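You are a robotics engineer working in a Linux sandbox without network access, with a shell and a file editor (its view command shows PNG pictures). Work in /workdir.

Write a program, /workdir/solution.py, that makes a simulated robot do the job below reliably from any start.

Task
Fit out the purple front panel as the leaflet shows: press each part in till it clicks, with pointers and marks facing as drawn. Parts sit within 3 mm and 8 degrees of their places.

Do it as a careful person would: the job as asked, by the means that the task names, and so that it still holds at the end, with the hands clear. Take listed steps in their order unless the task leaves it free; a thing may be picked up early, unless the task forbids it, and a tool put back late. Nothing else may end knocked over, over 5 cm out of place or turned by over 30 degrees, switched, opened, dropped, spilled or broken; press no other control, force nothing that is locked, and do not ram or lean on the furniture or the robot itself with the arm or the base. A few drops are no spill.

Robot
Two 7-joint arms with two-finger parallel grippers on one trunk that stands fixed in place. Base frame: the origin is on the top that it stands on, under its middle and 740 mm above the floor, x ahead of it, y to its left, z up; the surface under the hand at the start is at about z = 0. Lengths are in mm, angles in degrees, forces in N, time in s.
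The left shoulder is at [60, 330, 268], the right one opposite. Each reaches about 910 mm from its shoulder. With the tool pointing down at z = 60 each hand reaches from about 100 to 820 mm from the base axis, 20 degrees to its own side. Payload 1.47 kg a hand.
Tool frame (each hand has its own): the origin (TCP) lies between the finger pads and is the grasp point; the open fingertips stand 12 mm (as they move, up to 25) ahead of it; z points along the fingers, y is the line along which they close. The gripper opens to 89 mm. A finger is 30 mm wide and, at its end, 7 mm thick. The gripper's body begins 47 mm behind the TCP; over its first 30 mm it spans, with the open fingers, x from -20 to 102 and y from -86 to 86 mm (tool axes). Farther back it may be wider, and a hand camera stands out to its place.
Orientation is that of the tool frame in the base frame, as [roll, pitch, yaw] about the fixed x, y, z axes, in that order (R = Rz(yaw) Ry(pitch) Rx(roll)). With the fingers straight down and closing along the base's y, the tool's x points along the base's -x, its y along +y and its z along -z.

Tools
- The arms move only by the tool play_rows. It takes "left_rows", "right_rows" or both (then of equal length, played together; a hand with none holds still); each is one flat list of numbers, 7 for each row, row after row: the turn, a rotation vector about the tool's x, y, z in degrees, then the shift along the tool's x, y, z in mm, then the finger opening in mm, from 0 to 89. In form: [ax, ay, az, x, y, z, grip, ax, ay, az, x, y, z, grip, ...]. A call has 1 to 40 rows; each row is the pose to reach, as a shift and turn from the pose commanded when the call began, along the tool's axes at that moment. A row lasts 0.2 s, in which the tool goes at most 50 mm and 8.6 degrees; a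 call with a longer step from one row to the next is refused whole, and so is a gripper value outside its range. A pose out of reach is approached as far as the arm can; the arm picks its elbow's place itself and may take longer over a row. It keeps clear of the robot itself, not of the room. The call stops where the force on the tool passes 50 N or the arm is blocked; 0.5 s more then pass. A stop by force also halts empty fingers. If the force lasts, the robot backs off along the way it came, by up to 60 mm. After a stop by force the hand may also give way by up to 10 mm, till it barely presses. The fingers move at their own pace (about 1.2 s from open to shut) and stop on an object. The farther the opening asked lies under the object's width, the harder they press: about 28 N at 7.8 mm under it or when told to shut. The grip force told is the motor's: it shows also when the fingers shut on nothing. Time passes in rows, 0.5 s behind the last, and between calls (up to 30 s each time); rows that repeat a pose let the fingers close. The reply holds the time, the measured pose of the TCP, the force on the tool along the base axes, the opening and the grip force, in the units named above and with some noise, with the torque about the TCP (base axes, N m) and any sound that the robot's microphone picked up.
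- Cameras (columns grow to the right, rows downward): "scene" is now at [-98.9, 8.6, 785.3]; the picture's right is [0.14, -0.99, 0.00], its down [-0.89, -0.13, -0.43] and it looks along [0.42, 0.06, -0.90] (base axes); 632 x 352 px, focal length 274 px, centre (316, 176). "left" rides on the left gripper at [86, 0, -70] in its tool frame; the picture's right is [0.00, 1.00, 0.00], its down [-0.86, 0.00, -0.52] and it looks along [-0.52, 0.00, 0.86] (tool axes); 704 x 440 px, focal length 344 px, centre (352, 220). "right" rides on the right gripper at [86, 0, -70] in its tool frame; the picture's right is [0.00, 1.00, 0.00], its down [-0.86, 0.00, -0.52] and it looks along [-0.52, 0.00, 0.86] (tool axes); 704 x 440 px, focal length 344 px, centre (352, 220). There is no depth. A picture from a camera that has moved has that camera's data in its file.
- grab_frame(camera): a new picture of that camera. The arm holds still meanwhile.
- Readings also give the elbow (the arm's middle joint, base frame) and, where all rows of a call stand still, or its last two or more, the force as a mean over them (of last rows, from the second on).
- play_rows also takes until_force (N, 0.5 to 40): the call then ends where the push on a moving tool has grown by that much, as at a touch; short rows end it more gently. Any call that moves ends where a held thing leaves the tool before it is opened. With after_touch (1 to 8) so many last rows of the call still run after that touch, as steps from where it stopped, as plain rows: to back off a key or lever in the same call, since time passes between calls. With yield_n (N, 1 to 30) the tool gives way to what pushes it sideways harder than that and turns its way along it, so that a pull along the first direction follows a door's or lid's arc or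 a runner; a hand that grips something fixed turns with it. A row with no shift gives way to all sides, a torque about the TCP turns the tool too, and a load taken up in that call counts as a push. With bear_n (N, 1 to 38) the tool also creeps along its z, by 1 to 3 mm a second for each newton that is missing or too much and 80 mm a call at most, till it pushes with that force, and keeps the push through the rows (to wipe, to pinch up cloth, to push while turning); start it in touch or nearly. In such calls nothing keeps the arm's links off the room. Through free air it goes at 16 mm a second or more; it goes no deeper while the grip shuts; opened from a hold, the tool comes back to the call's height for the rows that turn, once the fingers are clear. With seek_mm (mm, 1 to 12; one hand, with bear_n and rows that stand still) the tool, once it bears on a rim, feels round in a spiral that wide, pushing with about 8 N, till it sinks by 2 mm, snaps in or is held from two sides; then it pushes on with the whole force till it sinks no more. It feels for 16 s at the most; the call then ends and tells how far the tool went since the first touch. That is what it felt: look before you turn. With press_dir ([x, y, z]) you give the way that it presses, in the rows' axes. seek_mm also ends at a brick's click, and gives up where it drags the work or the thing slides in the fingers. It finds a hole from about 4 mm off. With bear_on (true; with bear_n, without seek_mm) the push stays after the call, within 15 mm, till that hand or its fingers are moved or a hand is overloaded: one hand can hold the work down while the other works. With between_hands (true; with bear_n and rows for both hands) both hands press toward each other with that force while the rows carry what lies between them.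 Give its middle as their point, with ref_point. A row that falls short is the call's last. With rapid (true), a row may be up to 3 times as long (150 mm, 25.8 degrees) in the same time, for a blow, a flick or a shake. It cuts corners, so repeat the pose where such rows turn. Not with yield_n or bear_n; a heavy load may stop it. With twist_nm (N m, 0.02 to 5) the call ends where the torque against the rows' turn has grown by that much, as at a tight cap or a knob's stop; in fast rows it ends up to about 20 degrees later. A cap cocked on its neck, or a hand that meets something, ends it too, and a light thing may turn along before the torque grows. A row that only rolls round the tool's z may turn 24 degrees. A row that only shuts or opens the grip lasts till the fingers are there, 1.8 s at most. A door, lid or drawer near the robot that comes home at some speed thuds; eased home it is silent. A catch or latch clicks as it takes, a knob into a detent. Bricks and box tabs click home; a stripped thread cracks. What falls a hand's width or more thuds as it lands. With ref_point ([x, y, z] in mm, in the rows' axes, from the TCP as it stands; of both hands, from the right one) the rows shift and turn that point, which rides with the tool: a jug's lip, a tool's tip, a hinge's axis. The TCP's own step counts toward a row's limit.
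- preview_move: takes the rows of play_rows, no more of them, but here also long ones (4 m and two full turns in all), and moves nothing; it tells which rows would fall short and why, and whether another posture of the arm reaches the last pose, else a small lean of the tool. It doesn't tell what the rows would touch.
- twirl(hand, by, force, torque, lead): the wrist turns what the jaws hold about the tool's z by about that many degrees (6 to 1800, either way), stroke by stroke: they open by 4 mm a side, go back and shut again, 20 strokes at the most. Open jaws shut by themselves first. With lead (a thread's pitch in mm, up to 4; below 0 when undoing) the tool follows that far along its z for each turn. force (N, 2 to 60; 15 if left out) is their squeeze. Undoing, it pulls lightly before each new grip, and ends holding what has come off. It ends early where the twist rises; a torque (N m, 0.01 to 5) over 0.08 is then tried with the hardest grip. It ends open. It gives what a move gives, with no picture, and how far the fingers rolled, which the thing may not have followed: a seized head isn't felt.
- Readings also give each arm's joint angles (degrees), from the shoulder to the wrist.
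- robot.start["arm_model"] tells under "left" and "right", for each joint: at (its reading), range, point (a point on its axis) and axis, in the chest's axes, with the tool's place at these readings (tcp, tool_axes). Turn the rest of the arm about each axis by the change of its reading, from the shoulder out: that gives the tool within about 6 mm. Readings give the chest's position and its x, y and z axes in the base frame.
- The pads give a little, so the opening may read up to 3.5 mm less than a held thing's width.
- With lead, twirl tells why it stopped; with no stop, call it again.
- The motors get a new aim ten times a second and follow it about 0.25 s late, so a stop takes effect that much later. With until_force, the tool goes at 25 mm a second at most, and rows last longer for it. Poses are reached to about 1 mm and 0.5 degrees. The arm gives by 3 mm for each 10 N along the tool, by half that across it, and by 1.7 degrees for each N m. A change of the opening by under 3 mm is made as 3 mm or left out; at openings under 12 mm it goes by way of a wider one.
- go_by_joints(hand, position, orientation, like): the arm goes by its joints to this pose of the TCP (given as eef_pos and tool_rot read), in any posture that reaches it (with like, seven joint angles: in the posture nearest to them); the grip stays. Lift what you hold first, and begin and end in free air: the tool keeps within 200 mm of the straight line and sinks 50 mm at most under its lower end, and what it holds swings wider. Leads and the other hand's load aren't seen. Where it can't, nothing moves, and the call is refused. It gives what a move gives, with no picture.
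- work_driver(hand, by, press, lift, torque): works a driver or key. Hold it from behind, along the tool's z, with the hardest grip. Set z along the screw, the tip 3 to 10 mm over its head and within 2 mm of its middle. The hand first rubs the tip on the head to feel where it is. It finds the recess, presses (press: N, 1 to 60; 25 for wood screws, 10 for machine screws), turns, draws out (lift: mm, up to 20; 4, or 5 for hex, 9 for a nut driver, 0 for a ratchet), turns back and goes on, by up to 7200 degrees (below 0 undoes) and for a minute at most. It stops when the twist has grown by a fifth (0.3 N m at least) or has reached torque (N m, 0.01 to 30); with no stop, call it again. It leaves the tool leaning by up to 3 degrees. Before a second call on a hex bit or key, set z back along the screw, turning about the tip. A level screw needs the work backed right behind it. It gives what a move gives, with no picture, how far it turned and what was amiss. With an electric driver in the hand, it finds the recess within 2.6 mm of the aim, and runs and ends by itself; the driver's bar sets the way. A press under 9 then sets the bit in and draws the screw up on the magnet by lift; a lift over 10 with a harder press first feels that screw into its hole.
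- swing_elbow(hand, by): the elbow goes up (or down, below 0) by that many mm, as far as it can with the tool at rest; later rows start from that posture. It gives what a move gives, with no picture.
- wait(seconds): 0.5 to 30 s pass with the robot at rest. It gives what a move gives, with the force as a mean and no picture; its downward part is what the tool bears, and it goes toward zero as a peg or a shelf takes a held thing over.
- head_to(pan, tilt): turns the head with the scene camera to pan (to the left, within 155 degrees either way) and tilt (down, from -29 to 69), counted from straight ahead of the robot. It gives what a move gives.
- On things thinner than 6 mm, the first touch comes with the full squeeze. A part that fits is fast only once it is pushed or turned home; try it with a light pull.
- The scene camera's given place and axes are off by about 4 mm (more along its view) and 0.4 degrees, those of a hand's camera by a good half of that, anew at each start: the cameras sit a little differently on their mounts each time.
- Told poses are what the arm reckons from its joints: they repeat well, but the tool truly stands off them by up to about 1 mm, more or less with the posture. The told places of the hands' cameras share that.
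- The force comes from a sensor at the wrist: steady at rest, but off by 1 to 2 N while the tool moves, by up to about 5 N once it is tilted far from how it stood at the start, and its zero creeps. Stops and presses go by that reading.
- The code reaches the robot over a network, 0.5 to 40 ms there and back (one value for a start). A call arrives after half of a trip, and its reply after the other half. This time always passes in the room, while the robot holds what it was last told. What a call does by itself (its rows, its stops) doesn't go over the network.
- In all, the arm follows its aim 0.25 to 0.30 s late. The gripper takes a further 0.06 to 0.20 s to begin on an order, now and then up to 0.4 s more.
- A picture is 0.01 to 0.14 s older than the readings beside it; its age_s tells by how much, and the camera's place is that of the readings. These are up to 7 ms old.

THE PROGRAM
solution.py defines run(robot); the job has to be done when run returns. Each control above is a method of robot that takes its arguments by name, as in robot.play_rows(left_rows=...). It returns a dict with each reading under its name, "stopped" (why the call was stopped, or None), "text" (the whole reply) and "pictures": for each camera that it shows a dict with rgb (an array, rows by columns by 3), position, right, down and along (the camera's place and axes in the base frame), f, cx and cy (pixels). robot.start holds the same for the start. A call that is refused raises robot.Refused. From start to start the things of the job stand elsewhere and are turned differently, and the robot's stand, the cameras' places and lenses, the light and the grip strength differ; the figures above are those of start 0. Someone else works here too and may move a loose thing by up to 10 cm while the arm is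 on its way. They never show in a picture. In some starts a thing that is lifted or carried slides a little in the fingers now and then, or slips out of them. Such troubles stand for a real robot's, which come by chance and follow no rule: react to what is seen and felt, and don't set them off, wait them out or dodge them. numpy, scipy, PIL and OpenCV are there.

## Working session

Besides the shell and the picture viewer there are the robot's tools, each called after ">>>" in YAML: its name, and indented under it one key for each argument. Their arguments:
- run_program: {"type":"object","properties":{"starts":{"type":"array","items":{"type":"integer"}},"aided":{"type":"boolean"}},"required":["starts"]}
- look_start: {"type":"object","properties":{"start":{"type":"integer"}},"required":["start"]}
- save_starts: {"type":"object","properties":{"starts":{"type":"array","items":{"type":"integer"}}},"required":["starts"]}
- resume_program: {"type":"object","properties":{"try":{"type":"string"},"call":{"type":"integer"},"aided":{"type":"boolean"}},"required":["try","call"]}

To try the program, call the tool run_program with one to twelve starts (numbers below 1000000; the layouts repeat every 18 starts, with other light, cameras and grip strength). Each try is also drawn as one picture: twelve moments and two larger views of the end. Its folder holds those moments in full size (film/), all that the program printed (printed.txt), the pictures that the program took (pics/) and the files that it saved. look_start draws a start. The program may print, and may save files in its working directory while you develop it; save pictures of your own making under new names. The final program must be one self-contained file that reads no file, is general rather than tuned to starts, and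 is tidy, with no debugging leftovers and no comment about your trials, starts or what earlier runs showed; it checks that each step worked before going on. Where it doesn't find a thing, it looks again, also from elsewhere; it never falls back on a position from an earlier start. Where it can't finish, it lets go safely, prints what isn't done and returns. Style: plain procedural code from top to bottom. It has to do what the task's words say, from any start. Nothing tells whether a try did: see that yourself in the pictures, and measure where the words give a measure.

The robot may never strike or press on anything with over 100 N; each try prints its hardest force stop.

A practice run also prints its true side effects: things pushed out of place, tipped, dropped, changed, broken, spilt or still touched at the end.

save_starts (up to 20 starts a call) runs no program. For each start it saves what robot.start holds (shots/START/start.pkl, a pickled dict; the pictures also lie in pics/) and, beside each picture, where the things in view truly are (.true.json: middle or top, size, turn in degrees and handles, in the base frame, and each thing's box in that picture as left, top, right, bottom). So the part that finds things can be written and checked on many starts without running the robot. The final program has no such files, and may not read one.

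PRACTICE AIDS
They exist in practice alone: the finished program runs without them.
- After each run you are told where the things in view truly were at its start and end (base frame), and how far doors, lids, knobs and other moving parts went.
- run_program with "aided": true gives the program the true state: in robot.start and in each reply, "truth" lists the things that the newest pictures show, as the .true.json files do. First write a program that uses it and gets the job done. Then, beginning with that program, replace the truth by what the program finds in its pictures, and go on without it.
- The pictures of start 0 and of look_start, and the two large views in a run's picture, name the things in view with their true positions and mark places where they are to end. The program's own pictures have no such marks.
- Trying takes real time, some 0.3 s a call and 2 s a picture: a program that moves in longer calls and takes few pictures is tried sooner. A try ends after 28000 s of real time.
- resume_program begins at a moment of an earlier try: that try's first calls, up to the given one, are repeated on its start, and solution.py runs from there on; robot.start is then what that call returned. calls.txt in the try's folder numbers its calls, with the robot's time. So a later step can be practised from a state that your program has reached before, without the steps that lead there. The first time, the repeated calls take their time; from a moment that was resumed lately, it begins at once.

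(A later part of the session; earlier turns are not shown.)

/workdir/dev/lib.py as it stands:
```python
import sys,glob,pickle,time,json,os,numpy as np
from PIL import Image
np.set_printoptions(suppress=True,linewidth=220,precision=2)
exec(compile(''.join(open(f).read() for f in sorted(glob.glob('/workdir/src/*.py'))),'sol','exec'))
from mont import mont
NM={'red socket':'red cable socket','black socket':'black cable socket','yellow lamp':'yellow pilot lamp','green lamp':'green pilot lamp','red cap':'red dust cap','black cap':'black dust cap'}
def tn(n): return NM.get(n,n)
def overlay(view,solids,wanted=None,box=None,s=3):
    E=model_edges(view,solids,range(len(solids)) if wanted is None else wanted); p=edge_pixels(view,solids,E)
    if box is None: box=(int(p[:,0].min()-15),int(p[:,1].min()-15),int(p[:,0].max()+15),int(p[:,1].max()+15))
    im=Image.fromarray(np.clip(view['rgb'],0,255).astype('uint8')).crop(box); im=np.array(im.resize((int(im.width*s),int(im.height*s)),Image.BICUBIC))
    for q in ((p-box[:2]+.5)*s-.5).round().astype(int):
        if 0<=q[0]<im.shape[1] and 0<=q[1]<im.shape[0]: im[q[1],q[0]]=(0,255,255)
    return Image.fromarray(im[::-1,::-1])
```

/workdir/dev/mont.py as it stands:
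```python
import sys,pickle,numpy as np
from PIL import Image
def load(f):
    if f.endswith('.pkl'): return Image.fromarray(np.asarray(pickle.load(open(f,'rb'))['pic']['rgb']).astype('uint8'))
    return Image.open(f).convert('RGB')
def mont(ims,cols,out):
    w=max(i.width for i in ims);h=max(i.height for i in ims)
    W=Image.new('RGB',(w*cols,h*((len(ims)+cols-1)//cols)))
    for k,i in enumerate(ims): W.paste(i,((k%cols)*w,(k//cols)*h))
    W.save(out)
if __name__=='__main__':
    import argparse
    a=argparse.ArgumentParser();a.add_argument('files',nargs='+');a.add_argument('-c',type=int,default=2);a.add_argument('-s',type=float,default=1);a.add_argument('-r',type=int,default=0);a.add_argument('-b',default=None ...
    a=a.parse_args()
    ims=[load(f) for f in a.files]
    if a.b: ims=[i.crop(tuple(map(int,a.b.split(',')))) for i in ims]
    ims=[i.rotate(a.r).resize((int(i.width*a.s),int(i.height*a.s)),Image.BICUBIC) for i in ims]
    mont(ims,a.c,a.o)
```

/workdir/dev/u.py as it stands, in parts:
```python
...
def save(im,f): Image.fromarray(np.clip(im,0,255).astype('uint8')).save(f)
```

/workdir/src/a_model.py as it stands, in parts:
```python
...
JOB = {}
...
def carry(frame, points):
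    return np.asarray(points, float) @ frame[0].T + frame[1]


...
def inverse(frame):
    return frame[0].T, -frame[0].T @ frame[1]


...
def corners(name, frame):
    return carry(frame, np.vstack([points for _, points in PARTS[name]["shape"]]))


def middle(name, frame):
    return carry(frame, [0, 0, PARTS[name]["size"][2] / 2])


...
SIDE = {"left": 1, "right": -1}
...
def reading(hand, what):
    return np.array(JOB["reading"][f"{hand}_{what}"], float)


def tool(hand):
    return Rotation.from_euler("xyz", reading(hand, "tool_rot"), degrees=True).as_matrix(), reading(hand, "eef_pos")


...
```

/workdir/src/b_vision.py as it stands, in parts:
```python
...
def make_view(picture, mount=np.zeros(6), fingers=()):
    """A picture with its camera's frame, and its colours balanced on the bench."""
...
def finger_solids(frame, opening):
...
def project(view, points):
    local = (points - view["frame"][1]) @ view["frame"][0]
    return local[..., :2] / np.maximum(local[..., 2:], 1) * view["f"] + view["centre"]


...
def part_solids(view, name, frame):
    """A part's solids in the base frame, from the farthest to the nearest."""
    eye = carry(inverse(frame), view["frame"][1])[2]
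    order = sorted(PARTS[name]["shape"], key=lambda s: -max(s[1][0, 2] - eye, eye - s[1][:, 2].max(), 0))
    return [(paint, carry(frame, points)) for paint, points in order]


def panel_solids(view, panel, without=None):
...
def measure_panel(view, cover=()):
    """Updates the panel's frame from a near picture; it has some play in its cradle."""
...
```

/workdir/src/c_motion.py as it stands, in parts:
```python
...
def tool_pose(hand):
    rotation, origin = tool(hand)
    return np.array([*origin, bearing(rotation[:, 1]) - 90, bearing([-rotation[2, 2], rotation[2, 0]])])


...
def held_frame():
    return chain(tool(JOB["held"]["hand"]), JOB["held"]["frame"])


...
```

```bash
cd /workdir; grep -v "picture\|find_parts\|measure_panel \(np.\)\?True\|track_part\|plan_grips" runs/012_start1/log.txt | sed 's/  */ /g' | cut -c1-210 | head -130
```

```text
 2 4.6 travel left [ 129.4 699.8 320. -225.1 0.1] q [ 1. -47. -54. 119. -37. 92. -90.]
 3 6.0 swing l 0 {'by': 150} [ 130.5 699.7 320.1 -225.2 -0. ] F [0.1 0.1 0. ] w 88.9 [ -41. -24. -31. 122. -12. 80. -113.]
 5 11.0 travel right [ 131.3 -699.7 319.9 -135. 0.1] q [ 5. -52. -55. 119. -40. 96. -86.]
 6 12.6 swing r 0 {'by': 150} [ 131.4 -699.5 319.8 -134.9 0.2] F [-0.2 0.1 -0.1] w 88.9 [ -48. -22. -25. 122. -9. 79. -115.]
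 9 19.5 travel left [335.1 7.3 201.9 15. 0. ] q [ 16. -8. 32. 129. 5. 58. -120.]
 12 23.4 travel left [ 341.6 6.1 201.3 -224.8 0. ] q [ 8. -8. 39. 128. 6. 58. -1.]
 15 27.1 travel left [ 338.9 11.5 201.5 -105. 0.3] q [-10. -13. 56. 129. 12. 59. 114.]
 18 33.4 travel left [318. 315.4 302.4 -90.2 -0.1] q [-14. -46. 12. 141. 9. 84. 83.]
 19 33.4 calibrate left [-1.1 -1. 4.4 0.4 0.1 -0.1] [344.6 4.3 38. ] h-0.0 l0 [537.7 4.5 -0. ] h0.1 l0 missing ['green lamp']
 21 37.6 travel left [ 129.2 699.5 320.7 -165.1 -0.3] q [ -1. -45. -54. 119. -35. 92. -31.]
 22 38.9 swing l 0 {'by': 150} [ 129.5 699.2 320.4 -165. -0.3] F [ 0. 0.2 -0.2] w 88.9 [-37. -25. -34. 121. -14. 80. -51.]
 24 44.3 travel right [341.7 3.5 200. -15.3 0.3] q [ 4. -6. 44. 127. 6. 58. -119.]
 27 48.9 travel right [ 347.3 8.1 201.5 -134.9 -0.2] q [ -1. -5. 50. 125. 4. 58. 1.]
 30 52.8 travel right [ 345.3 0.4 200.7 -255.2 0.2] q [-18. -11. 65. 126. 11. 59. 116.]
 33 58.7 travel right [ 325.7 -303.6 303.1 -269.8 -0.3] q [-17. -45. 16. 140. 11. 84. 82.]
 34 58.7 calibrate right [-1.2 2.2 0.1 0.1 -0.1 0.1] [346.1 5. 38. ] h-0.0 l0 [538.6 6. -0. ] h-0.1 l0 missing []
 37 64.7 travel right [ 444.5 -196.9 143.7 -269.9 -0.1] q [-21. -6. 39. 137. 6. 48. 104.]
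 41 69.8 play_ r 9 {'until_force': 4} [ 445.4 -196.5 45.1 -270. 0.4] F [ 0.1 -0.4 -0.1] w 47.5 
 43 71.1 pick_up red socket True [ 446.6 -196.1 -0. ] h-3.4 l0 in hand [-0.9 -1.1 45.3] w 31.9 27.8
 45 74.6 travel right [ 266.9 -36.5 97.5 -240.1 -0.2] q [ 0. -14. 56. 150. 19. 40. 101.]
 46 74.6 aim_at_seat [ 266.6 -36.5 65.8 -240.1 0. ] panel [346.2 4.7 38. ] h-0.1 l0 part [267.5 -35. 52.2] h26.5 l1
 50 79.5 play_ r 15 {'until_force': 4} [ 266.8 -36.1 77.1 -240.1 -0.2] F [ 0.3 0.6 -0.8] w 31.9 TOUCH 
 51 82.8 play_ r 2 {'bear_n': 18, 'seek_mm': 2} [ 266.8 -35.2 65.2 -240.2 0.7] F [-0.6 0. 0.2] w 31.9 snap it sank and bears again, or is held from two sides 
 53 85.3 fit red socket DONE real 110
 54 85.3 PREVIEW 12 right hand would fall short: row 9, 10, 11, 12 (row 9: the arm would meet the robot's body; short by 4.0 mm and 49.0 degrees; another posture of the arm reaches the last pose)
 54 85.3 travel RAISED OutOfReach('the right arm cannot get there')
 56 90.6 travel right [ 131.9 -700.6 319.1 0.1 0.4] q [-61. -20. -15. 122. -6. 78. 106.]
 57 91.4 swing r 0 {'by': 150} [ 132.3 -700.1 319.1 0.1 0.4] F [ 0. -0.2 0. ] w 39.9 [-61. -21. -15. 122. -6. 78. 106.]
 61 100.4 travel left [499. 25.2 147.5 0.1 -0.2] q [ 42. 17. -8. 109. 3. 54. -147.]
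 65 105.9 play_ l 10 {'until_force': 4} [494.6 22.8 44.3 0.1 0. ] F [-0.1 0.1 0.1] w 47.9 
 67 107.2 pick_up black socket True [494.9 22.5 -0.1] h-3.2 l0 in hand [-0.1 -0.2 44.7] w 31.2 28.5
 69 110.5 travel left [267. 45.5 97.7 -0. 0.1] q [ 49. -10. 5. 151. 2. 38. -127.]
 70 110.5 aim_at_seat [265.9 44.4 65. -0. 0. ] panel [344.9 4.1 37.8] h-0.0 l0 part [267. 45.3 53. ] h-3.3 l0
 74 115.2 play_ l 15 {'until_force': 4} [265.4 44.8 78. 0.1 -0.3] F [-0.4 0.4 -2.1] w 31.2 TOUCH 
 75 118.9 play_ l 2 {'bear_n': 18, 'seek_mm': 2} [266.1 44.3 66.2 0. -0.1] F [-1.1 1.2 0.5] w 31.2 snap it sank and bears again, or is held from two sides 
 77 121.0 fit black socket DONE real 157
 80 125.4 travel left [417. 166.7 127.6 26.3 0.2] q [ 33. -6. -8. 141. -1. 45. -128.]
 85 131.7 play_ l 9 {'until_force': 4} [414.7 170. 29.2 25.1 0.2] F [-0.2 0.4 0. ] w 54.0 
 87 133.0 pick_up vent grille True [414.1 169.8 -0.1] h115.3 l0 in hand [ 0.1 -0.1 29.1] w 38.0 28.1
 89 136.3 travel left [ 319.2 4.5 81.1 -270. 0.1] q [ 42. 4. 9. 139. -1. 36. -38.]
 90 136.3 aim_at_seat [ 319.8 4.3 60.1 -270. 0. ] panel [344.9 4.2 38. ] h0.0 l0 part [319.4 4.3 52. ] h-180.0 l0
 92 139.7 play_ l 10 {'until_force': 4} [ 320.3 4.4 62.4 -270. 0.1] F [0.1 0.3 0.7] w 38.0 TOUCH 
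 97 144.5 travel left [320.2 4.3 81.7 89.9 0.3] q [ 42. 4. 10. 139. -1. 36. -38.]
 98 146.5 play_ l 8 {'until_force': 4} [ 320.3 3.6 72.6 -270. -0.2] F [-0.2 0.5 1. ] w 0.0 TOUCH 
 99 147.4 play_ l 1 [ 320.1 4. 72.4 -269.7 0.2] F [-0.2 -0.8 6.9] w 0.0 
 100 148.1 play_ l 1 [ 320. 3.9 72.3 -269.6 0.2] F [-1.2 2.2 15.3] w 0.0 
 101 148.9 play_ l 1 [ 320. 4. 72.2 -269.6 0.4] F [-0.4 -0.1 17.5] w 0.0 
 102 149.6 play_ l 1 [ 319.9 4. 71.7 -269.6 0.2] F [ 0.2 1.2 19.8] w 0.0 snap 
 103 150.5 play_ l 1 [317.3 7.6 91.1 89.9 -0.3] F [0.1 0.4 0. ] w 0.0 
 103 150.5 push
 103 150.5 fit vent grille DONE real 192
 105 154.9 travel left [ 130.7 700.2 322.6 -225.2 0. ] q [ -3. -44. -53. 119. -34. 90. -92.]
 106 156.4 swing l 0 {'by': 150} [ 131.5 699.7 322.4 -225.3 -0.1] F [-0.4 0.4 -0.1] w 0.0 [ -46. -23. -27. 122. -10. 79. -115.]
 107 156.4 PREVIEW 10 right hand would fall short: row 8, 9, 10 (row 8: joint 2, 7 at its end (1 is at the shoulder); short by 12.0 mm and 89.0 degrees; another posture of the arm reaches the last pose)
 107 156.4 travel RAISED OutOfReach('the right arm cannot get there')
 109 160.2 travel right [ 285.2 -355.1 134. -236. 0.1] q [ -8. -47. 3. 170. 2. 56. 48.]
 115 166.7 play_ r 10 {'until_force': 4} [ 285.7 -354.6 35.2 -235.9 -0.1] F [ 0.1 -0.4 0. ] w 39.9 
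 117 168.1 pick_up rocker switch True [ 286.7 -354. 0. ] h124.3 l0 in hand [-0.1 -0.9 35.4] w 24.7 27.9
 118 168.1 PREVIEW 12 right hand would fall short: row 9, 10, 11 (row 9: the arm would meet the robot's body; short by 4.0 mm and 30.0 degrees; another posture of the arm reaches the last pose)
 118 168.1 travel RAISED OutOfReach('the right arm cannot get there')
 118 168.1 fit RAISED OutOfReach('no hand has the room and the reach for it')
 120 171.7 travel right [ 344.2 -335.5 107.2 60.2 -0.2] q [-20. -27. 21. 163. 14. 44. 108.]
 123 177.1 play_ r 18 {'until_force': 3} [ 343. -336. 35.1 60.2 0.2] F [ 0. -0.5 -0.1] w 24.7 TOUCH 
 125 179.1 put_aside
 128 183.3 travel right [ 343.6 -336.4 134.5 -209.8 0.2] q [ -4. -30. 3. 161. 2. 49. 27.]
 132 187.7 play_ r 9 {'until_force': 4} [ 344.8 -336.3 35.3 -209.8 -0.1] F [-0.2 -0.5 -0.1] w 47.5 
 134 189.2 pick_up rocker switch True [ 344.3 -335.2 -0.1] h60.2 l0 in hand [-1. -0.5 35.6] w 31.9 28.0
 136 193.1 travel right [ 379.8 -49.5 86.8 -269.8 -0.3] q [ 1. 6. 40. 137. -6. 38. 136.]
 137 193.1 aim_at_seat [ 381.1 -49.1 57.2 -270.1 0. ] panel [345.7 5. 37.7] h-0.1 l0 part [380.3 -48.3 51.3] h0.2 l0
 141 198.4 play_ r 14 {'until_force': 4} [381.1 -49.7 62.8 89.8 -0.2] F [-0.2 -0.7 0.9] w 31.9 TOUCH 
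 146 202.6 travel right [ 375.4 -48.1 92. -269.9 0.3] q [ 2. 5. 40. 137. -6. 39. 136.]
 147 205.5 play_ r 13 {'until_force': 4} [376.4 -48.1 74.2 89.6 0.2] F [-0.2 -0.7 0.3] w 0.0 TOUCH 
 148 206.2 play_ r 1 [376.3 -47.7 73.9 89.6 -0.5] F [-0.1 0.1 8.7] w 0.0 
 149 206.9 play_ r 1 [376.3 -47.5 73.7 89.6 -0.2] F [-0.4 -1.1 13.2] w 0.0 
 150 207.7 play_ r 1 [376.3 -47.7 72.7 89.6 -0.3] F [-0.8 -1.1 17.5] w 0.0 snap 
 151 208.6 play_ r 1 [373.5 -50.9 94.9 89.7 0.3] F [ 0. -0.7 0. ] w 0.0 
 151 208.6 push
 151 208.6 fit rocker switch DONE real 272
 153 213.5 travel right [ 129.7 -698.9 321.1 -0.2 -0.2] q [-50. -22. -24. 122. -9. 79. 109.]
 154 214.3 swing r 0 {'by': 150} [ 129.6 -698.9 321.1 -0.2 -0.2] F [ 0.2 -0.5 -0.1] w 0.0 [-50. -22. -24. 122. -9. 79. 109.]
 157 219.1 travel left [255.4 289.1 132.2 66.3 0. ] q [ 1. -57. 13. 174. 12. 62. -112.]
 162 222.6 play_ l 9 {'until_force': 4} [254.5 286.5 64.2 66.8 0. ] F [-0.2 0.4 0.2] w 64.2 
 163 223.4 pick_up RAISED Setback('the left arm did not get there (out of reach)')
 163 223.4 fit RAISED Setback('the left arm did not get there (out of reach)')
 164 223.4 PREVIEW 2 left hand would fall short: row 2 (row 2: the arm would meet the robot's body; short by 31.0 mm and 0.0 degrees; another posture of the arm reaches the last pose)
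 164 223.4 travel RAISED OutOfReach('the left arm cannot get there')
 165 223.4 PREVIEW 5 left hand would fall short: row 5 (row 5: the arm would meet the robot's body; short by 80.0 mm and 0.0 degrees; another posture of the arm reaches the last pose)
 165 223.4 travel RAISED OutOfReach('the left arm cannot get there')
 167 227.5 travel left [ 130. 700.4 319.3 -225.1 0.2] q [ -56. -21. -19. 122. -7. 78. -118.]
 168 228.3 swing l 0 {'by': 150} [ 130. 700.5 319.4 -225.1 0.2] F [-0.6 0.5 0. ] w 64.2 [ -56. -21. -19. 122. -7. 78. -118.]
 172 238.5 travel right [ 256.8 286.3 138.1 -203.8 -0.4] q [ 48. 46. 38. 74. -28. 69. 110.]
 177 243.5 play_ r 10 {'until_force': 4} [ 256.9 286.9 35.1 -203.6 -0.2] F [ 0.1 -0.8 0. ] w 45.6 
 179 244.9 pick_up amp meter True [256.9 287.3 -0.1] h-113.6 l0 in hand [-0.1 -0.3 35.4] w 30.0 28.1
 181 249.1 travel right [434.1 49.5 87. -90.2 -0.1] q [ -7. 40. 60. 110. -42. 56. -17.]
 182 249.1 aim_at_seat [435.1 49.4 59.7 -90.2 0. ] panel [346.6 4.6 38.2] h-0.2 l0 part [433.8 49.4 51.6] h-0.2 l0
 186 253.5 play_ r 13 {'until_force': 4} [435.1 49.5 73.4 -90.4 -0.1] F [ 0. -0.6 0.6] w 30.0 TOUCH 
 187 258.7 play_ r 2 {'bear_n': 8, 'seek_mm': 4} [432.9 51.4 63. -89.7 0. ] F [ 0.4 -0.6 0.9] w 30.0 it sank and bears again, or is held from two sides 
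 192 263.3 travel right [434.3 49.7 89.3 -90.1 0. ] q [ -7. 39. 61. 110. -42. 56. -17.]
 193 266.0 play_ r 12 {'until_force': 4} [434.9 48.8 72.8 -90.2 0. ] F [ 0. -0.5 0.8] w 0.0 TOUCH 
 194 266.7 play_ r 1 [434.8 49. 72.6 -90.2 0.2] F [ 0.2 -0.8 6.9] w 0.0 
 195 267.5 play_ r 1 [434.8 49. 72.5 -90.2 0.2] F [-0.2 -2.7 14.2] w 0.0 
 196 268.2 play_ r 1 [435. 48.8 72.3 -90.1 0.6] F [ 0.5 -2.6 17.2] w 0.0 
 197 269.0 play_ r 1 [434.7 48.6 71.6 -90.1 0.5] F [ 2. 0.7 19.5] w 0.0 snap 
 198 269.9 play_ r 1 [431.6 44.5 90.8 -90. -0.4] F [ 0. -0.6 0.2] w 0.0 
 198 269.9 push
 198 269.9 fit amp meter DONE real 340
 201 276.5 travel right [ 130.6 -699.8 321.5 -239.9 0.2] q [-159. 70. 128. 116. -53. 111. 31.]
 202 277.6 swing r 0 {'by': 150} [ 130.9 -700. 320.8 -239.9 0.1] F [ 0.3 -1. 0.2] w 0.0 [-175. 51. 125. 118. -40. 95. 18.]
 206 287.0 travel left [ 241.3 -301.4 144.8 -180. 0.1] q [ 57. 45. 27. 70. -20. 70. 84.]
 212 292.7 play_ l 10 {'until_force': 4} [ 238.9 -301.5 40.8 -180. -0. ] F [-0.1 0.4 0.3] w 35.7 
 214 294.1 pick_up yellow lamp True [ 238.3 -301.9 -0. ] h0.5 l0 in hand [-0.6 0.5 41.3] w 18.6 28.0
 216 298.1 travel left [ 436.8 -47.6 93.1 -149.8 -0.1] q [ 29. 22. 17. 112. -9. 46. 81.]
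 217 298.1 aim_at_seat [ 433.9 -48. 65.1 -149.8 0. ] panel [343.7 4.3 37.8] h-0.0 l0 part [436.6 -48.5 51.8] h30.7 l1
 221 303.7 play_ l 13 {'until_force': 4} [ 433.4 -48.3 66.6 -149.8 -0.1] F [-0.1 0.1 0.4] w 18.6 TOUCH 
 222 320.8 play_ l 2 {'bear_n': 18, 'seek_mm': 2} [ 433.5 -49.1 66.6 -150.9 0. ] F [1.9 1.8 5.8] w 18.6 
 228 326.0 travel left [ 434.2 -49.5 93.4 -150.2 0. ] q [ 29. 23. 18. 112. -10. 47. 82.]
 229 328.7 play_ l 12 {'until_force': 4} [ 433.8 -48.7 77.4 -150.2 0.2] F [-0.5 0.6 0.5] w 0.0 TOUCH 
 230 329.5 play_ l 1 [ 433.8 -48.8 77.2 -150.3 0.3] F [-1.2 0.5 7.2] w 0.0 
 231 330.2 play_ l 1 [ 433.7 -49. 77.1 -150. 0.6] F [ 0.3 -0.5 11.1] w 0.0 
 232 331.0 play_ l 1 [ 433.9 -49. 75.8 -150. 0.3] F [ 0.6 0.3 15.7] w 0.0 snap 
 233 331.9 play_ l 1 [ 430.6 -45.7 96. -150. 0. ] F [-0.2 0.3 0. ] w 0.0 
 233 331.9 push
 233 331.9 fit yellow lamp DONE real 418
 236 337.5 travel left [ 124.3 -161.4 141.3 -135.2 -9.8] q [ 48. 9. 33. 125. 5. 42. 121.]
 240 341.4 play_ l 9 {'until_force': 4} [ 126. -163.3 40.5 -134.9 -10.2] F [-0.4 0.5 0.3] w 35.0 
 241 342.8 pick_up green lamp False [ 122.9 -166.4 -0. ] h2.2 l0 in hand [ 3.1 -0. 42. ] w 19.4 27.7
 241 342.8 fit RAISED Setback('it needs another grip')
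 243 346.8 travel left [ 384.1 -172.4 113.6 -100.3 -9.8] q [ 42. 27. 15. 103. -0. 43. 135.]
 246 352.1 play_ l 18 {'until_force': 3} [ 384.2 -171.3 41.8 -99.8 -9.8] F [-0.8 0.8 0.9] w 19.4 TOUCH 
 248 354.3 put_aside
```

View /workdir/runs/012_start1/film.png

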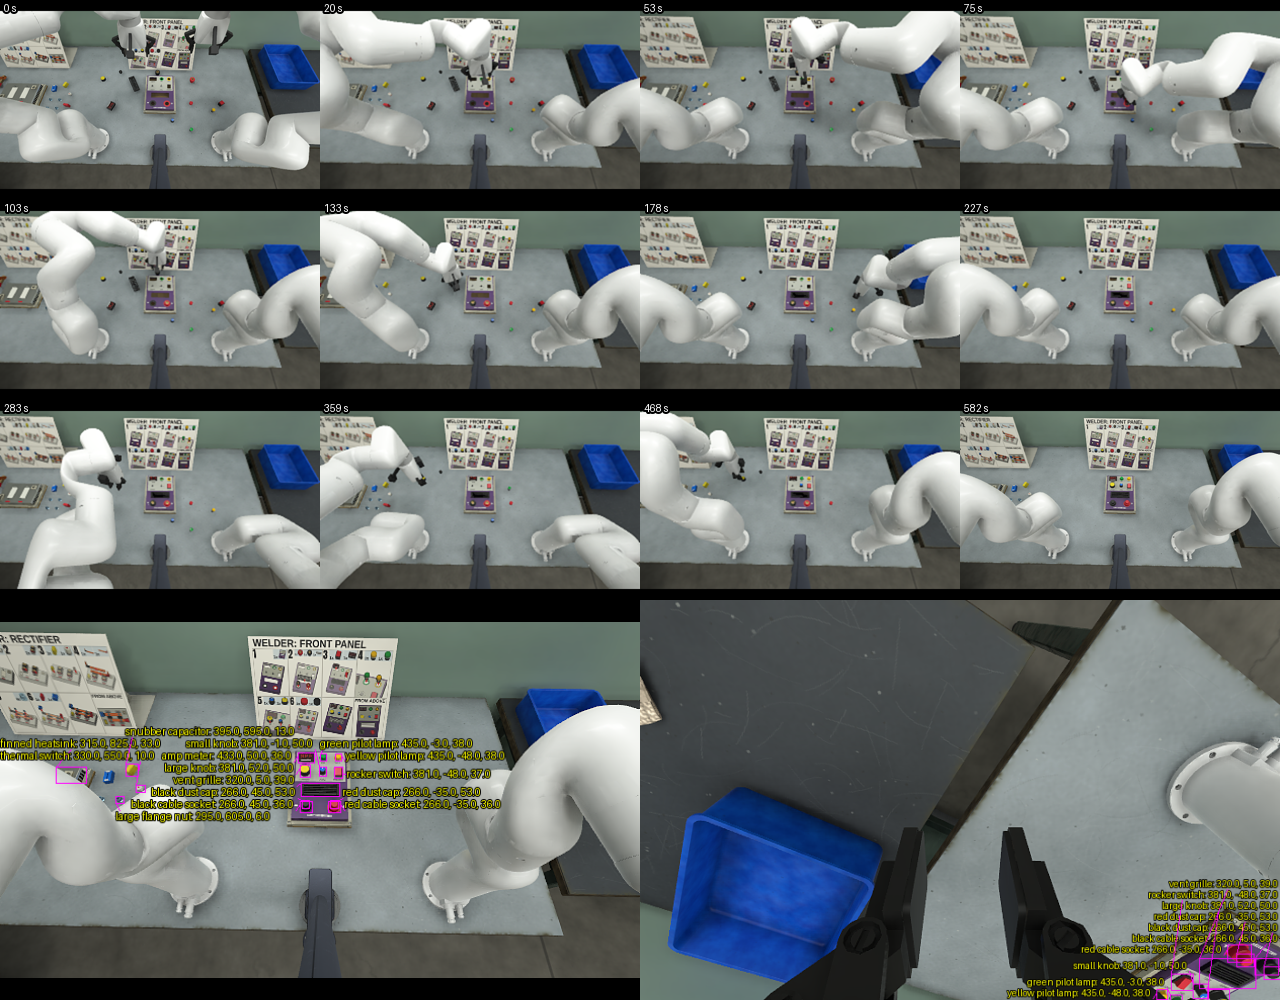

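```bash
cd /workdir; for r in 1 2; do sed -n '/fit green lamp DONE/,/fit large knob DONE/p' runs/012_start$r/log.txt | grep "pick_up\|aim_at\|play_\|track" | sed 's/  */ /g' | cut -c1-170; done; python3 - <<'E'
import pickle
s=pickle.load(open('/workdir/shots/0/start.pkl','rb'))
m=s['arm_model']['left']; print(m if not isinstance(m,dict) else {k:(v if k!='joints' else [(j['range'],j['point'],j['axis']) for j in v]) for k,v in m.items()})
E
```

```text
 284 413.3 track_part small knob [177.9 -66.1 0. ] h-88.3 l0
 286 414.8 track_part small knob [177.6 -66.2 0. ] h-89.5 l0
 287 417.7 play_ r 10 {'until_force': 4} [ 177.7 -66.3 28.6 -210.1 0.2] F [-0.2 -0.4 -0.1] w 36.1 
 289 419.0 pick_up small knob True [177.2 -65.6 0. ] h-90.2 l0 in hand [-0.9 -0.4 28.6] w 20.1 28.0
 292 422.7 aim_at_seat [ 382.4 -0.2 68.8 -120.4 0. ] panel [345.6 5.3 38.6] h-0.1 l0 part [382. -0.4 65.3] h0.4 l1
 294 426.8 play_ r 12 {'until_force': 4} [ 382.4 0. 69.9 -120.5 0. ] F [-0.3 -0.5 0.4] w 20.1 TOUCH 
 295 426.8 aim_at_seat [ 383.4 -0.3 68.8 -120.2 0. ] panel [346.6 5.2 38.6] h-0.0 l0 part [381.7 -0.6 41.3] h-0.4 l0
 296 444.2 play_ r 2 {'bear_n': 18, 'seek_mm': 2} [ 382.4 -0.2 69.6 -120.2 0.2] F [-1.2 0.4 8.1] w 20.1 
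 303 451.9 play_ r 10 {'until_force': 4} [ 383.2 -0.6 85.1 -120.3 0. ] F [-0.1 -0.5 0.6] w 0.0 TOUCH 
 304 452.6 play_ r 1 [ 383.2 -0.6 84.8 -120.3 0.3] F [-0.1 -1.3 10.2] w 0.0 
 305 453.4 play_ r 1 [ 383.2 -0.7 84.8 -120.3 0.4] F [-0.5 -0.5 12.2] w 0.0 
 306 454.1 play_ r 1 [ 382.9 -0.8 83.8 -120.3 0.6] F [-1.3 -0.5 18.3] w 0.0 snap 
 307 454.9 play_ r 1 [ 380.4 -3.9 106.2 -120.1 -0.6] F [-0.1 -0.5 -0.4] w 0.0 
 314 466.1 track_part large knob [447.8 371.8 0. ] h143.1 l0
 316 467.6 track_part large knob [447.8 372. 0. ] h143.7 l0
 317 470.4 play_ l 10 {'until_force': 4} [448.1 371.3 29.7 -90.2 0.3] F [-0.5 0.5 0.2] w 46.7 
 321 473.0 pick_up large knob True [447.5 371.8 0. ] h144.3 l0 in hand [-0. -0.5 29. ] w 30.8 28.0
 325 478.6 aim_at_seat [ 380.3 50.6 68.7 -234.9 0. ] panel [344.6 3.9 38.1] h-0.1 l0 part [381.9 52.4 64.6] h0.2 l1
 327 481.8 play_ l 12 {'until_force': 4} [ 381.3 50.4 80. -235.2 -0.3] F [-0.4 0.7 0.5] w 30.0 TOUCH 
 328 486.9 play_ l 2 {'bear_n': 8, 'seek_mm': 4} [ 380.9 53.3 70.1 -235. 0.5] F [-0.9 0.7 1.4] w 30.0 it sank and bears again, or is held from two sides 
 329 486.9 aim_at_seat [ 380.6 51.5 68.8 -226.2 0. ] panel [344.9 4.9 38.2] h-0.1 l0 part [381.3 53.3 41.1] h-8.9 l0
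 331 489.1 play_ l 3 {'until_force': 4} [ 380.9 51.5 70.3 -226.2 0. ] F [-0.8 1.5 0.3] w 30.0 TOUCH 
 332 502.7 play_ l 2 {'bear_n': 18, 'seek_mm': 2} [ 381.3 53.1 70.3 -227. 0.5] F [-0.7 0.5 0.7] w 30.0 it sank and bears again, or is held from two sides 
 338 509.4 play_ l 10 {'until_force': 4} [ 381.2 51.5 84.5 -225. 0.1] F [-0.7 0.6 0.8] w 0.0 TOUCH 
 339 510.1 play_ l 1 [ 381.1 51.9 84.3 -224.9 0.4] F [0.2 0.9 6.8] w 0.0 
 340 510.9 play_ l 1 [ 381. 51.9 84.1 -224.9 0.7] F [-0.6 1.2 13.5] w 0.0 
 341 511.6 play_ l 1 [ 380.6 52.3 83.4 -225. 0.8] F [-1.9 1. 17.3] w 0.0 snap 
 342 512.4 play_ l 1 [ 377.6 55.1 103.7 -225. -0.4] F [-0.6 0.8 -0.6] w 0.0 
 283 441.7 track_part small knob [ 305.3 -336.3 0. ] h-7.4 l0
 285 443.2 track_part small knob [ 305.1 -336.6 0. ] h-6.4 l0
 286 446.0 play_ r 10 {'until_force': 4} [ 305.2 -337.1 28.9 -240. 0.3] F [-0.7 0. -0.2] w 36.0 
 288 447.4 pick_up small knob True [ 305.3 -335.3 0. ] h-6.8 l0 in hand [-1.7 -1.1 28.9] w 19.5 27.7
 291 450.9 aim_at_seat [ 281.4 -102.6 68.5 -233.2 0. ] panel [245.3 -94.4 38.1] h-0.3 l0 part [280.8 -99.8 65.2] h-0.9 l0
 293 454.1 play_ r 12 {'until_force': 4} [ 281.5 -102.5 78.4 -233.1 0. ] F [-0.9 0.3 -0.2] w 19.5 TOUCH 
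 294 462.8 play_ r 2 {'bear_n': 8, 'seek_mm': 4} [ 280.3 -101.1 68.3 -232.9 1.1] F [0.5 0.4 0.4] w 19.5 snap it sank and bears again, or is held from two sides 
 300 468.6 track_part large knob [94.1 41.3 0. ] h-161.9 l0
 302 470.1 track_part large knob [94.1 41.5 0.1] h-162.3 l0
 304 473.6 play_ r 9 {'until_force': 4} [ 93.9 41.4 28.6 -180.4 0.1] F [-0.4 0.1 -0.3] w 46.7 
 306 475.0 pick_up large knob True [94.1 42.7 0.1] h-162.9 l0 in hand [ 0.1 -1.3 28.5] w 30.4 28.0
 310 481.1 aim_at_seat [281.8 -44.9 68.5 -18.1 0. ] panel [245. -92.9 38.5] h-0.4 l0 part [282.5 -47.6 65.4] h-0.0 l0
 314 485.9 play_ r 12 {'until_force': 4} [281.7 -44.8 79.5 -17.8 -0.1] F [-0.6 0.5 0.3] w 30.4 TOUCH 
 315 494.3 play_ r 2 {'bear_n': 8, 'seek_mm': 4} [280.4 -48.8 69.2 -17.9 -0.3] F [-0.7 0.1 1.5] w 30.4 it sank and bears again, or is held from two sides 
 316 494.3 aim_at_seat [281.6 -45.7 68.6 -17.4 0. ] panel [244.9 -93.8 38.6] h-0.3 l0 part [280.2 -49.7 40.7] h-0.8 l1
 317 511.7 play_ r 2 {'bear_n': 18, 'seek_mm': 2} [279.8 -47.3 69.1 -19.2 -0.4] F [ 0.3 -2.8 8.7] w 30.4 
 324 520.1 play_ r 10 {'until_force': 4} [281.2 -46.1 84.4 -15.5 -0.4] F [-0.6 0.2 0.6] w 0.0 TOUCH 
 325 520.9 play_ r 1 [281.2 -46. 84.1 -15.5 -0.4] F [-2.1 -1.9 10.7] w 0.0 
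 326 521.7 play_ r 1 [281.2 -45.9 84.1 -15.5 -0.3] F [-0.8 -1. 11.9] w 0.0 
 327 522.5 play_ r 1 [281.1 -46.4 83. -15.5 -0.2] F [-1.6 -0.1 16.9] w 0.0 snap 
 328 523.3 play_ r 1 [278.4 -49.3 106. -15.5 -0.5] F [-0.6 0.6 -0.4] w 0.0 
{'at': [61.34, -27.13, -23.1, 119.69, -10.35, 85.6, -138.64], 'range': [[-175.0, 175.0], [-116.0, 118.0], [-175.0, 175.0], [-3.0, 181.0], [-175.0, 175.0], [-95.0, 178.0], [-175.0, 175.0]], 'point': [[60.0, 330.0, 0.0], [60.0, 330.0, 0.0], [-4.1, 447.2, 260.8], [34.6, 419.4, 282.8], [304.5, 200.4, 332.7], [304.5, 200.4, 332.7], [361.6, 150.2, 235.7]], 'axis': [[0.0, 0.0, -1.0], [0.8775, 0.4796, 0.0], [0.2187, -0.4001, -0.89], [0.6396, 0.7476, -0.1789], [-0.7485, 0.6587, 0.0765], [0.6606, 0.7507, 0.0002], [-0.0004, 0.0, 1.0]], 'slides': [False, False, False, False, False, False, False], 'tcp': [361.7, 150.2, 85.9], 'tool_axes': [[-1.0, -0.0002, -0.0004], [-0.0002, 1.0, 0.0], [0.0004, 0.0, -1.0]]}
```

```bash
cd /workdir/dev; cat >> lib.py <<'E'
def load(run,n):
    run=glob.glob(f'/workdir/runs/{run}')[0]
    d=pickle.load(open(f'{run}/v{int(n):04d}.pkl','rb')); JOB.clear(); JOB.update(d['job']); d['pic']['rgb']=cv2.imdecode(d['pic']['rgb'],1); h=d['cam']
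    v=make_view(d['pic']) if h=='scene' else make_view(d['pic'],JOB['mount'][h],finger_solids(tool(h),reading(h,'width')))
    return v,h,{t['name']:t for t in d['truth'] or []}
def sheet(ims,c,out='/workdir/pics/m.png'):
    W,H=max(i.width for i in ims),max(i.height for i in ims); M=Image.new('RGB',(W*c,H*((len(ims)+c-1)//c)))
    for i,im in enumerate(ims): M.paste(im,(i%c*W,i//c*H))
    M.save(out)
E
cat > t16.py <<'E'
from lib import *
ims=[]
for a in sys.argv[1:]:
    v,h,T=load(*a.split(':')); n=JOB['held']['name']
    measure_panel(v,[('unknown',corners(n,held_frame()))])
    ims.append(overlay(v,panel_solids(v,JOB['panel'])+v['fingers']+part_solids(v,n,held_frame()),None,(100,40,604,400),1.3))
    print(a,JOB['panel'][1],middle(n,held_frame()),T and (T[tn(n)]['centre'],T[tn(n)]['yaw']))
sheet(ims,2)
E
python3 t16.py 012_start1:292 012_start1:295 012_start2:310 012_start2:316
```

```text
012_start1:292 [345.6    5.27  38.63] [382.06  -0.48  74.83] ([382.0, -1.0, 75.0], -86.0)
012_start1:295 [346.58   5.18  38.59] [381.65  -0.56  50.83] ([382.0, -2.0, 51.0], -86.0)
012_start2:310 [244.99 -92.91  38.46] [282.44 -47.55  74.92] ([283.0, -46.0, 75.0], -89.0)
012_start2:316 [244.86 -93.75  38.57] [280.09 -49.79  50.21] ([281.0, -48.0, 51.0], -91.0)
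```

View /workdir/pics/m.png

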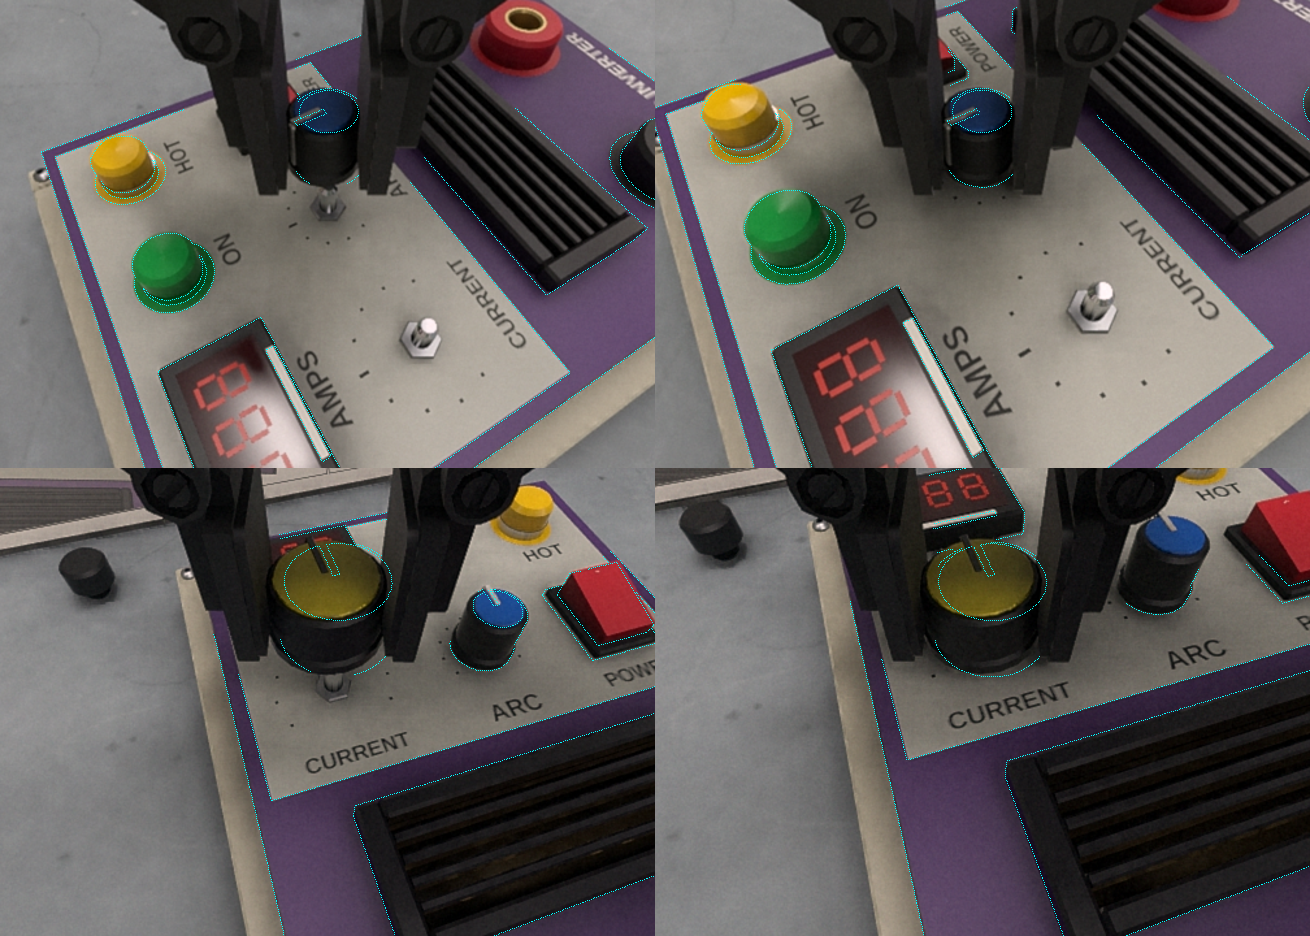

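```bash
cd /workdir/dev; cat > t17.py <<'E'
from lib import *
ims=[]
for run,a,b in (('012_start2',306,310),('012_start2',288,291),('012_start1',289,292),('012_start1',321,325)):
    v2,h,T=load(run,b); held=JOB['held']; n=held['name']
    p=project(v2,middle(n,held_frame())).astype(int); box=(p[0]-80,p[1]-70,p[0]+80,p[1]+70)
    i2=overlay(v2,v2['fingers']+part_solids(v2,n,held_frame()),None,box,2)
    v,h,T=load(run,a); JOB['held']=held
    ims+=[overlay(v,v['fingers']+part_solids(v,n,held_frame()),None,box,2),i2]; print(JOB['mount'][h],held['frame'][1],carry(inverse(tool(h)),v['frame'][1]))
sheet(ims,4)
E
python3 t17.py
```

```text
[-0.04  1.62  4.85 -0.32 -0.07 -0.07] [ 0.07 -1.3  28.48] [ 82.12  -1.3  -66.24]
[-0.04  1.62  4.85 -0.32 -0.07 -0.07] [-1.67 -1.11 28.86] [ 80.74  -1.14 -66.55]
[-1.16  2.2   0.09  0.11 -0.06  0.1 ] [-0.9  -0.43 28.57] [ 84.64  -1.39 -71.16]
[-1.09 -1.02  4.39  0.38  0.05 -0.11] [-0.03 -0.48 28.97] [ 83.68  -1.73 -65.92]
```

View /workdir/pics/m.png

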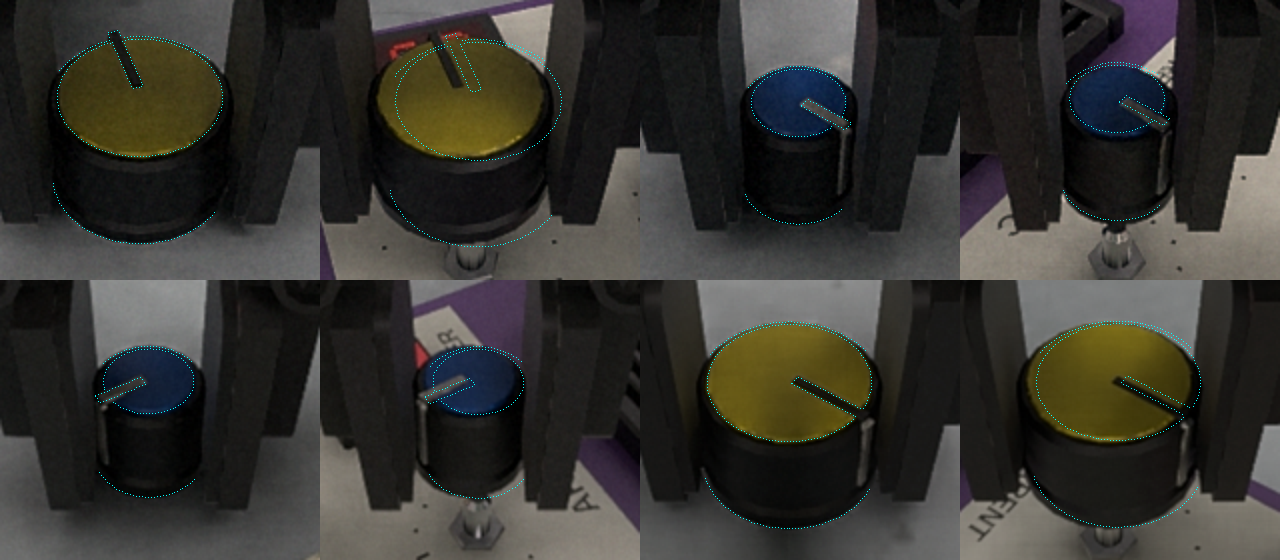

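```bash
cd /workdir/dev; cat > t18.py <<'E'
from lib import *
for run in sys.argv[1:]:
  rows={h:[] for h in SIDE}
  for f in sorted(glob.glob(f'/workdir/runs/{run}/v*.pkl')):
    d=pickle.load(open(f,'rb')); JOB.update(d['job']); h=d['cam']
    if h=='scene': continue
    p=d['pic']; T=tool(h); c=carry(inverse(T),p['position']); A=T[0].T@np.array([p['right'],p['down'],p['along']]).T
    N=np.array([[0,1,0],[-np.cos(np.radians(31.15)),0,-np.sin(np.radians(31.15))],[-np.sin(np.radians(31.15)),0,np.cos(np.radians(31.15))]]).T
    rows[h].append((f[-8:-4],tool_pose(h),c,Rotation.from_matrix(A@N.T).as_rotvec(degrees=True),p.get('age_s')))
  for r in rows['right'][:34]: print(r[0],r[1].round(),r[2].round(1),r[3].round(2),r[4])
print(p.keys())
E
python3 t18.py 012_start2; ls /workdir/runs/012_start2/pics | tail -3; cat /workdir/runs/012_start2/pics/$(ls /workdir/runs/012_start2/pics | grep -v true | grep json | tail -1) | tr -d ' \n' | cut -c1-700
```

```text
0032 [244. -99. 202.  75.   0.] [ 84.4  -0.1 -69.5] [ 0.08 -0.02  0.03] 0.03
0035 [ 248.  -94.  202. -135.    1.] [ 87.   -0.3 -69.7] [-0.02 -0.01  0.06] 0.022
0038 [ 248.  -99.  202. -240.    0.] [ 84.6  -0.9 -69.7] [0.03 0.05 0.04] 0.021
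0041 [ 226. -480.  278. -270.  -15.] [ 84.5  -0.2 -69.8] [0.04 0.1  0.12] 0.03
0045 [ 209. -333.  144. -195.  -20.] [ 85.8  -1.2 -69.9] [0.   0.06 0.11] 0.016
0047 [ 210. -334.   79. -195.  -20.] [ 85.9  -1.6 -69.3] [-0.05  0.05  0.05] 0.033
0052 [ 294. -435.  116. -180.  -20.] [ 86.3  -1.1 -70.1] [-0.04  0.05  0.05] 0.035
0059 [ 286. -434.  145. -180.    0.] [ 86.2  -1.3 -69.6] [-0.06 -0.    0.05] 0.038
0061 [ 286. -432.   80. -180.   -0.] [ 85.9  -1.2 -70. ] [-0.    0.1   0.07] 0.025
0064 [ 286. -433.   45. -180.    0.] [ 85.7  -1.3 -69.8] [0.01 0.05 0.12] 0.025
0067 [ 169. -133.   98.  -90.    0.] [ 87.1   0.5 -69.8] [-0.04 -0.02  0.09] 0.017
0158 [ 159. -230.  130. -246.   42.] [ 84.5  -1.2 -70.3] [-0.1   0.04  0.04] 0.019
0160 [ 159. -230.   66. -246.   42.] [ 84.7  -0.8 -70.3] [ 0.01 -0.01  0.07] 0.042
0165 [ 287. -424.  102.   80.   42.] [ 84.3  -0.4 -71. ] [-0.02  0.06  0.06] 0.025
0172 [ 286. -435.  135.   80.   -0.] [ 84.5  -0.  -69.4] [0.06 0.05 0.13] 0.028
0174 [ 285. -436.   70.   80.    0.] [ 84.3  -0.3 -70. ] [0.04 0.07 0.1 ] 0.028
0180 [ 286. -434.   35.   80.    0.] [ 84.3  -0.3 -69.8] [ 0.   -0.    0.05] 0.043
0183 [ 280. -148.   87. -270.    0.] [ 84.6  -0.1 -69.5] [ 0.09 -0.03  0.06] 0.02
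0238 [ 390. -217.  140.   90.    0.] [ 84.4  -0.3 -69.6] [-0.02  0.04  0.06] 0.016
0240 [ 388. -217.   78.   90.    0.] [ 84.4  -0.4 -69.1] [0.02 0.01 0.13] 0.017
0243 [ 389. -217.   41.   90.   -0.] [ 84.1  -0.3 -69.6] [0.04 0.04 0.05] 0.022
0246 [ 333. -150.   92. -270.    0.] [ 84.4  -0.6 -69.8] [-0.01  0.06  0.09] 0.037
0265 [ 359. -295.  142.   60.    0.] [ 84.3   0.2 -69.5] [-0.01  0.01  0.08] 0.029
0267 [ 358. -295.   77.   60.    0.] [ 84.5   0.2 -69.7] [0.01 0.05 0.07] 0.038
0270 [ 358. -295.   41.   60.   -0.] [ 84.5   0.3 -69.9] [0.01 0.07 0.09] 0.026
0273 [ 336. -101.   93. -270.    0.] [ 84.7  -0.3 -69.4] [0.02 0.03 0.04] 0.034
0283 [ 305. -336.  128. -240.   -0.] [ 84.7  -1.1 -69.6] [-0.02  0.08  0.1 ] 0.032
0285 [ 305. -336.   65. -240.   -0.] [ 85.   -1.  -69.9] [-0.03  0.11  0.1 ] 0.04
0288 [ 305. -337.   29. -240.    0.] [ 84.6  -1.1 -69.9] [-0.03  0.03  0.04] 0.025
0291 [ 281. -102.   94. -234.    0.] [ 85.1  -1.3 -69.5] [0.04 0.04 0.04] 0.018
0300 [  94.   40.  130. -180.   -1.] [ 86.   -1.1 -69.9] [-0.01  0.06  0.03] 0.043
0302 [  95.   41.   64. -180.    0.] [ 86.1  -1.2 -69.7] [0.02 0.03 0.07] 0.015
0306 [  94.   42.   29. -180.    0.] [ 86.   -1.3 -69.6] [-0.01 -0.    0.11] 0.023
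0310 [283. -46.  94. -18.   0.] [ 85.5   1.6 -69.8] [-0.04  0.01  0.11] 0.021
dict_keys(['position', 'right', 'down', 'along', 'f', 'cx', 'cy', 'age_s', 'rgb'])
399_right.png
402_right.json
402_right.png
{"position":[81.1,-53.0,172.5],"right":[0.0048,1.0,0.0007],"down":[0.8582,-0.0045,0.5133],"along":[0.5133,-0.0018,-0.8583],"f":343.7,"cx":352.0,"cy":220.0,"age_s":0.029}
```

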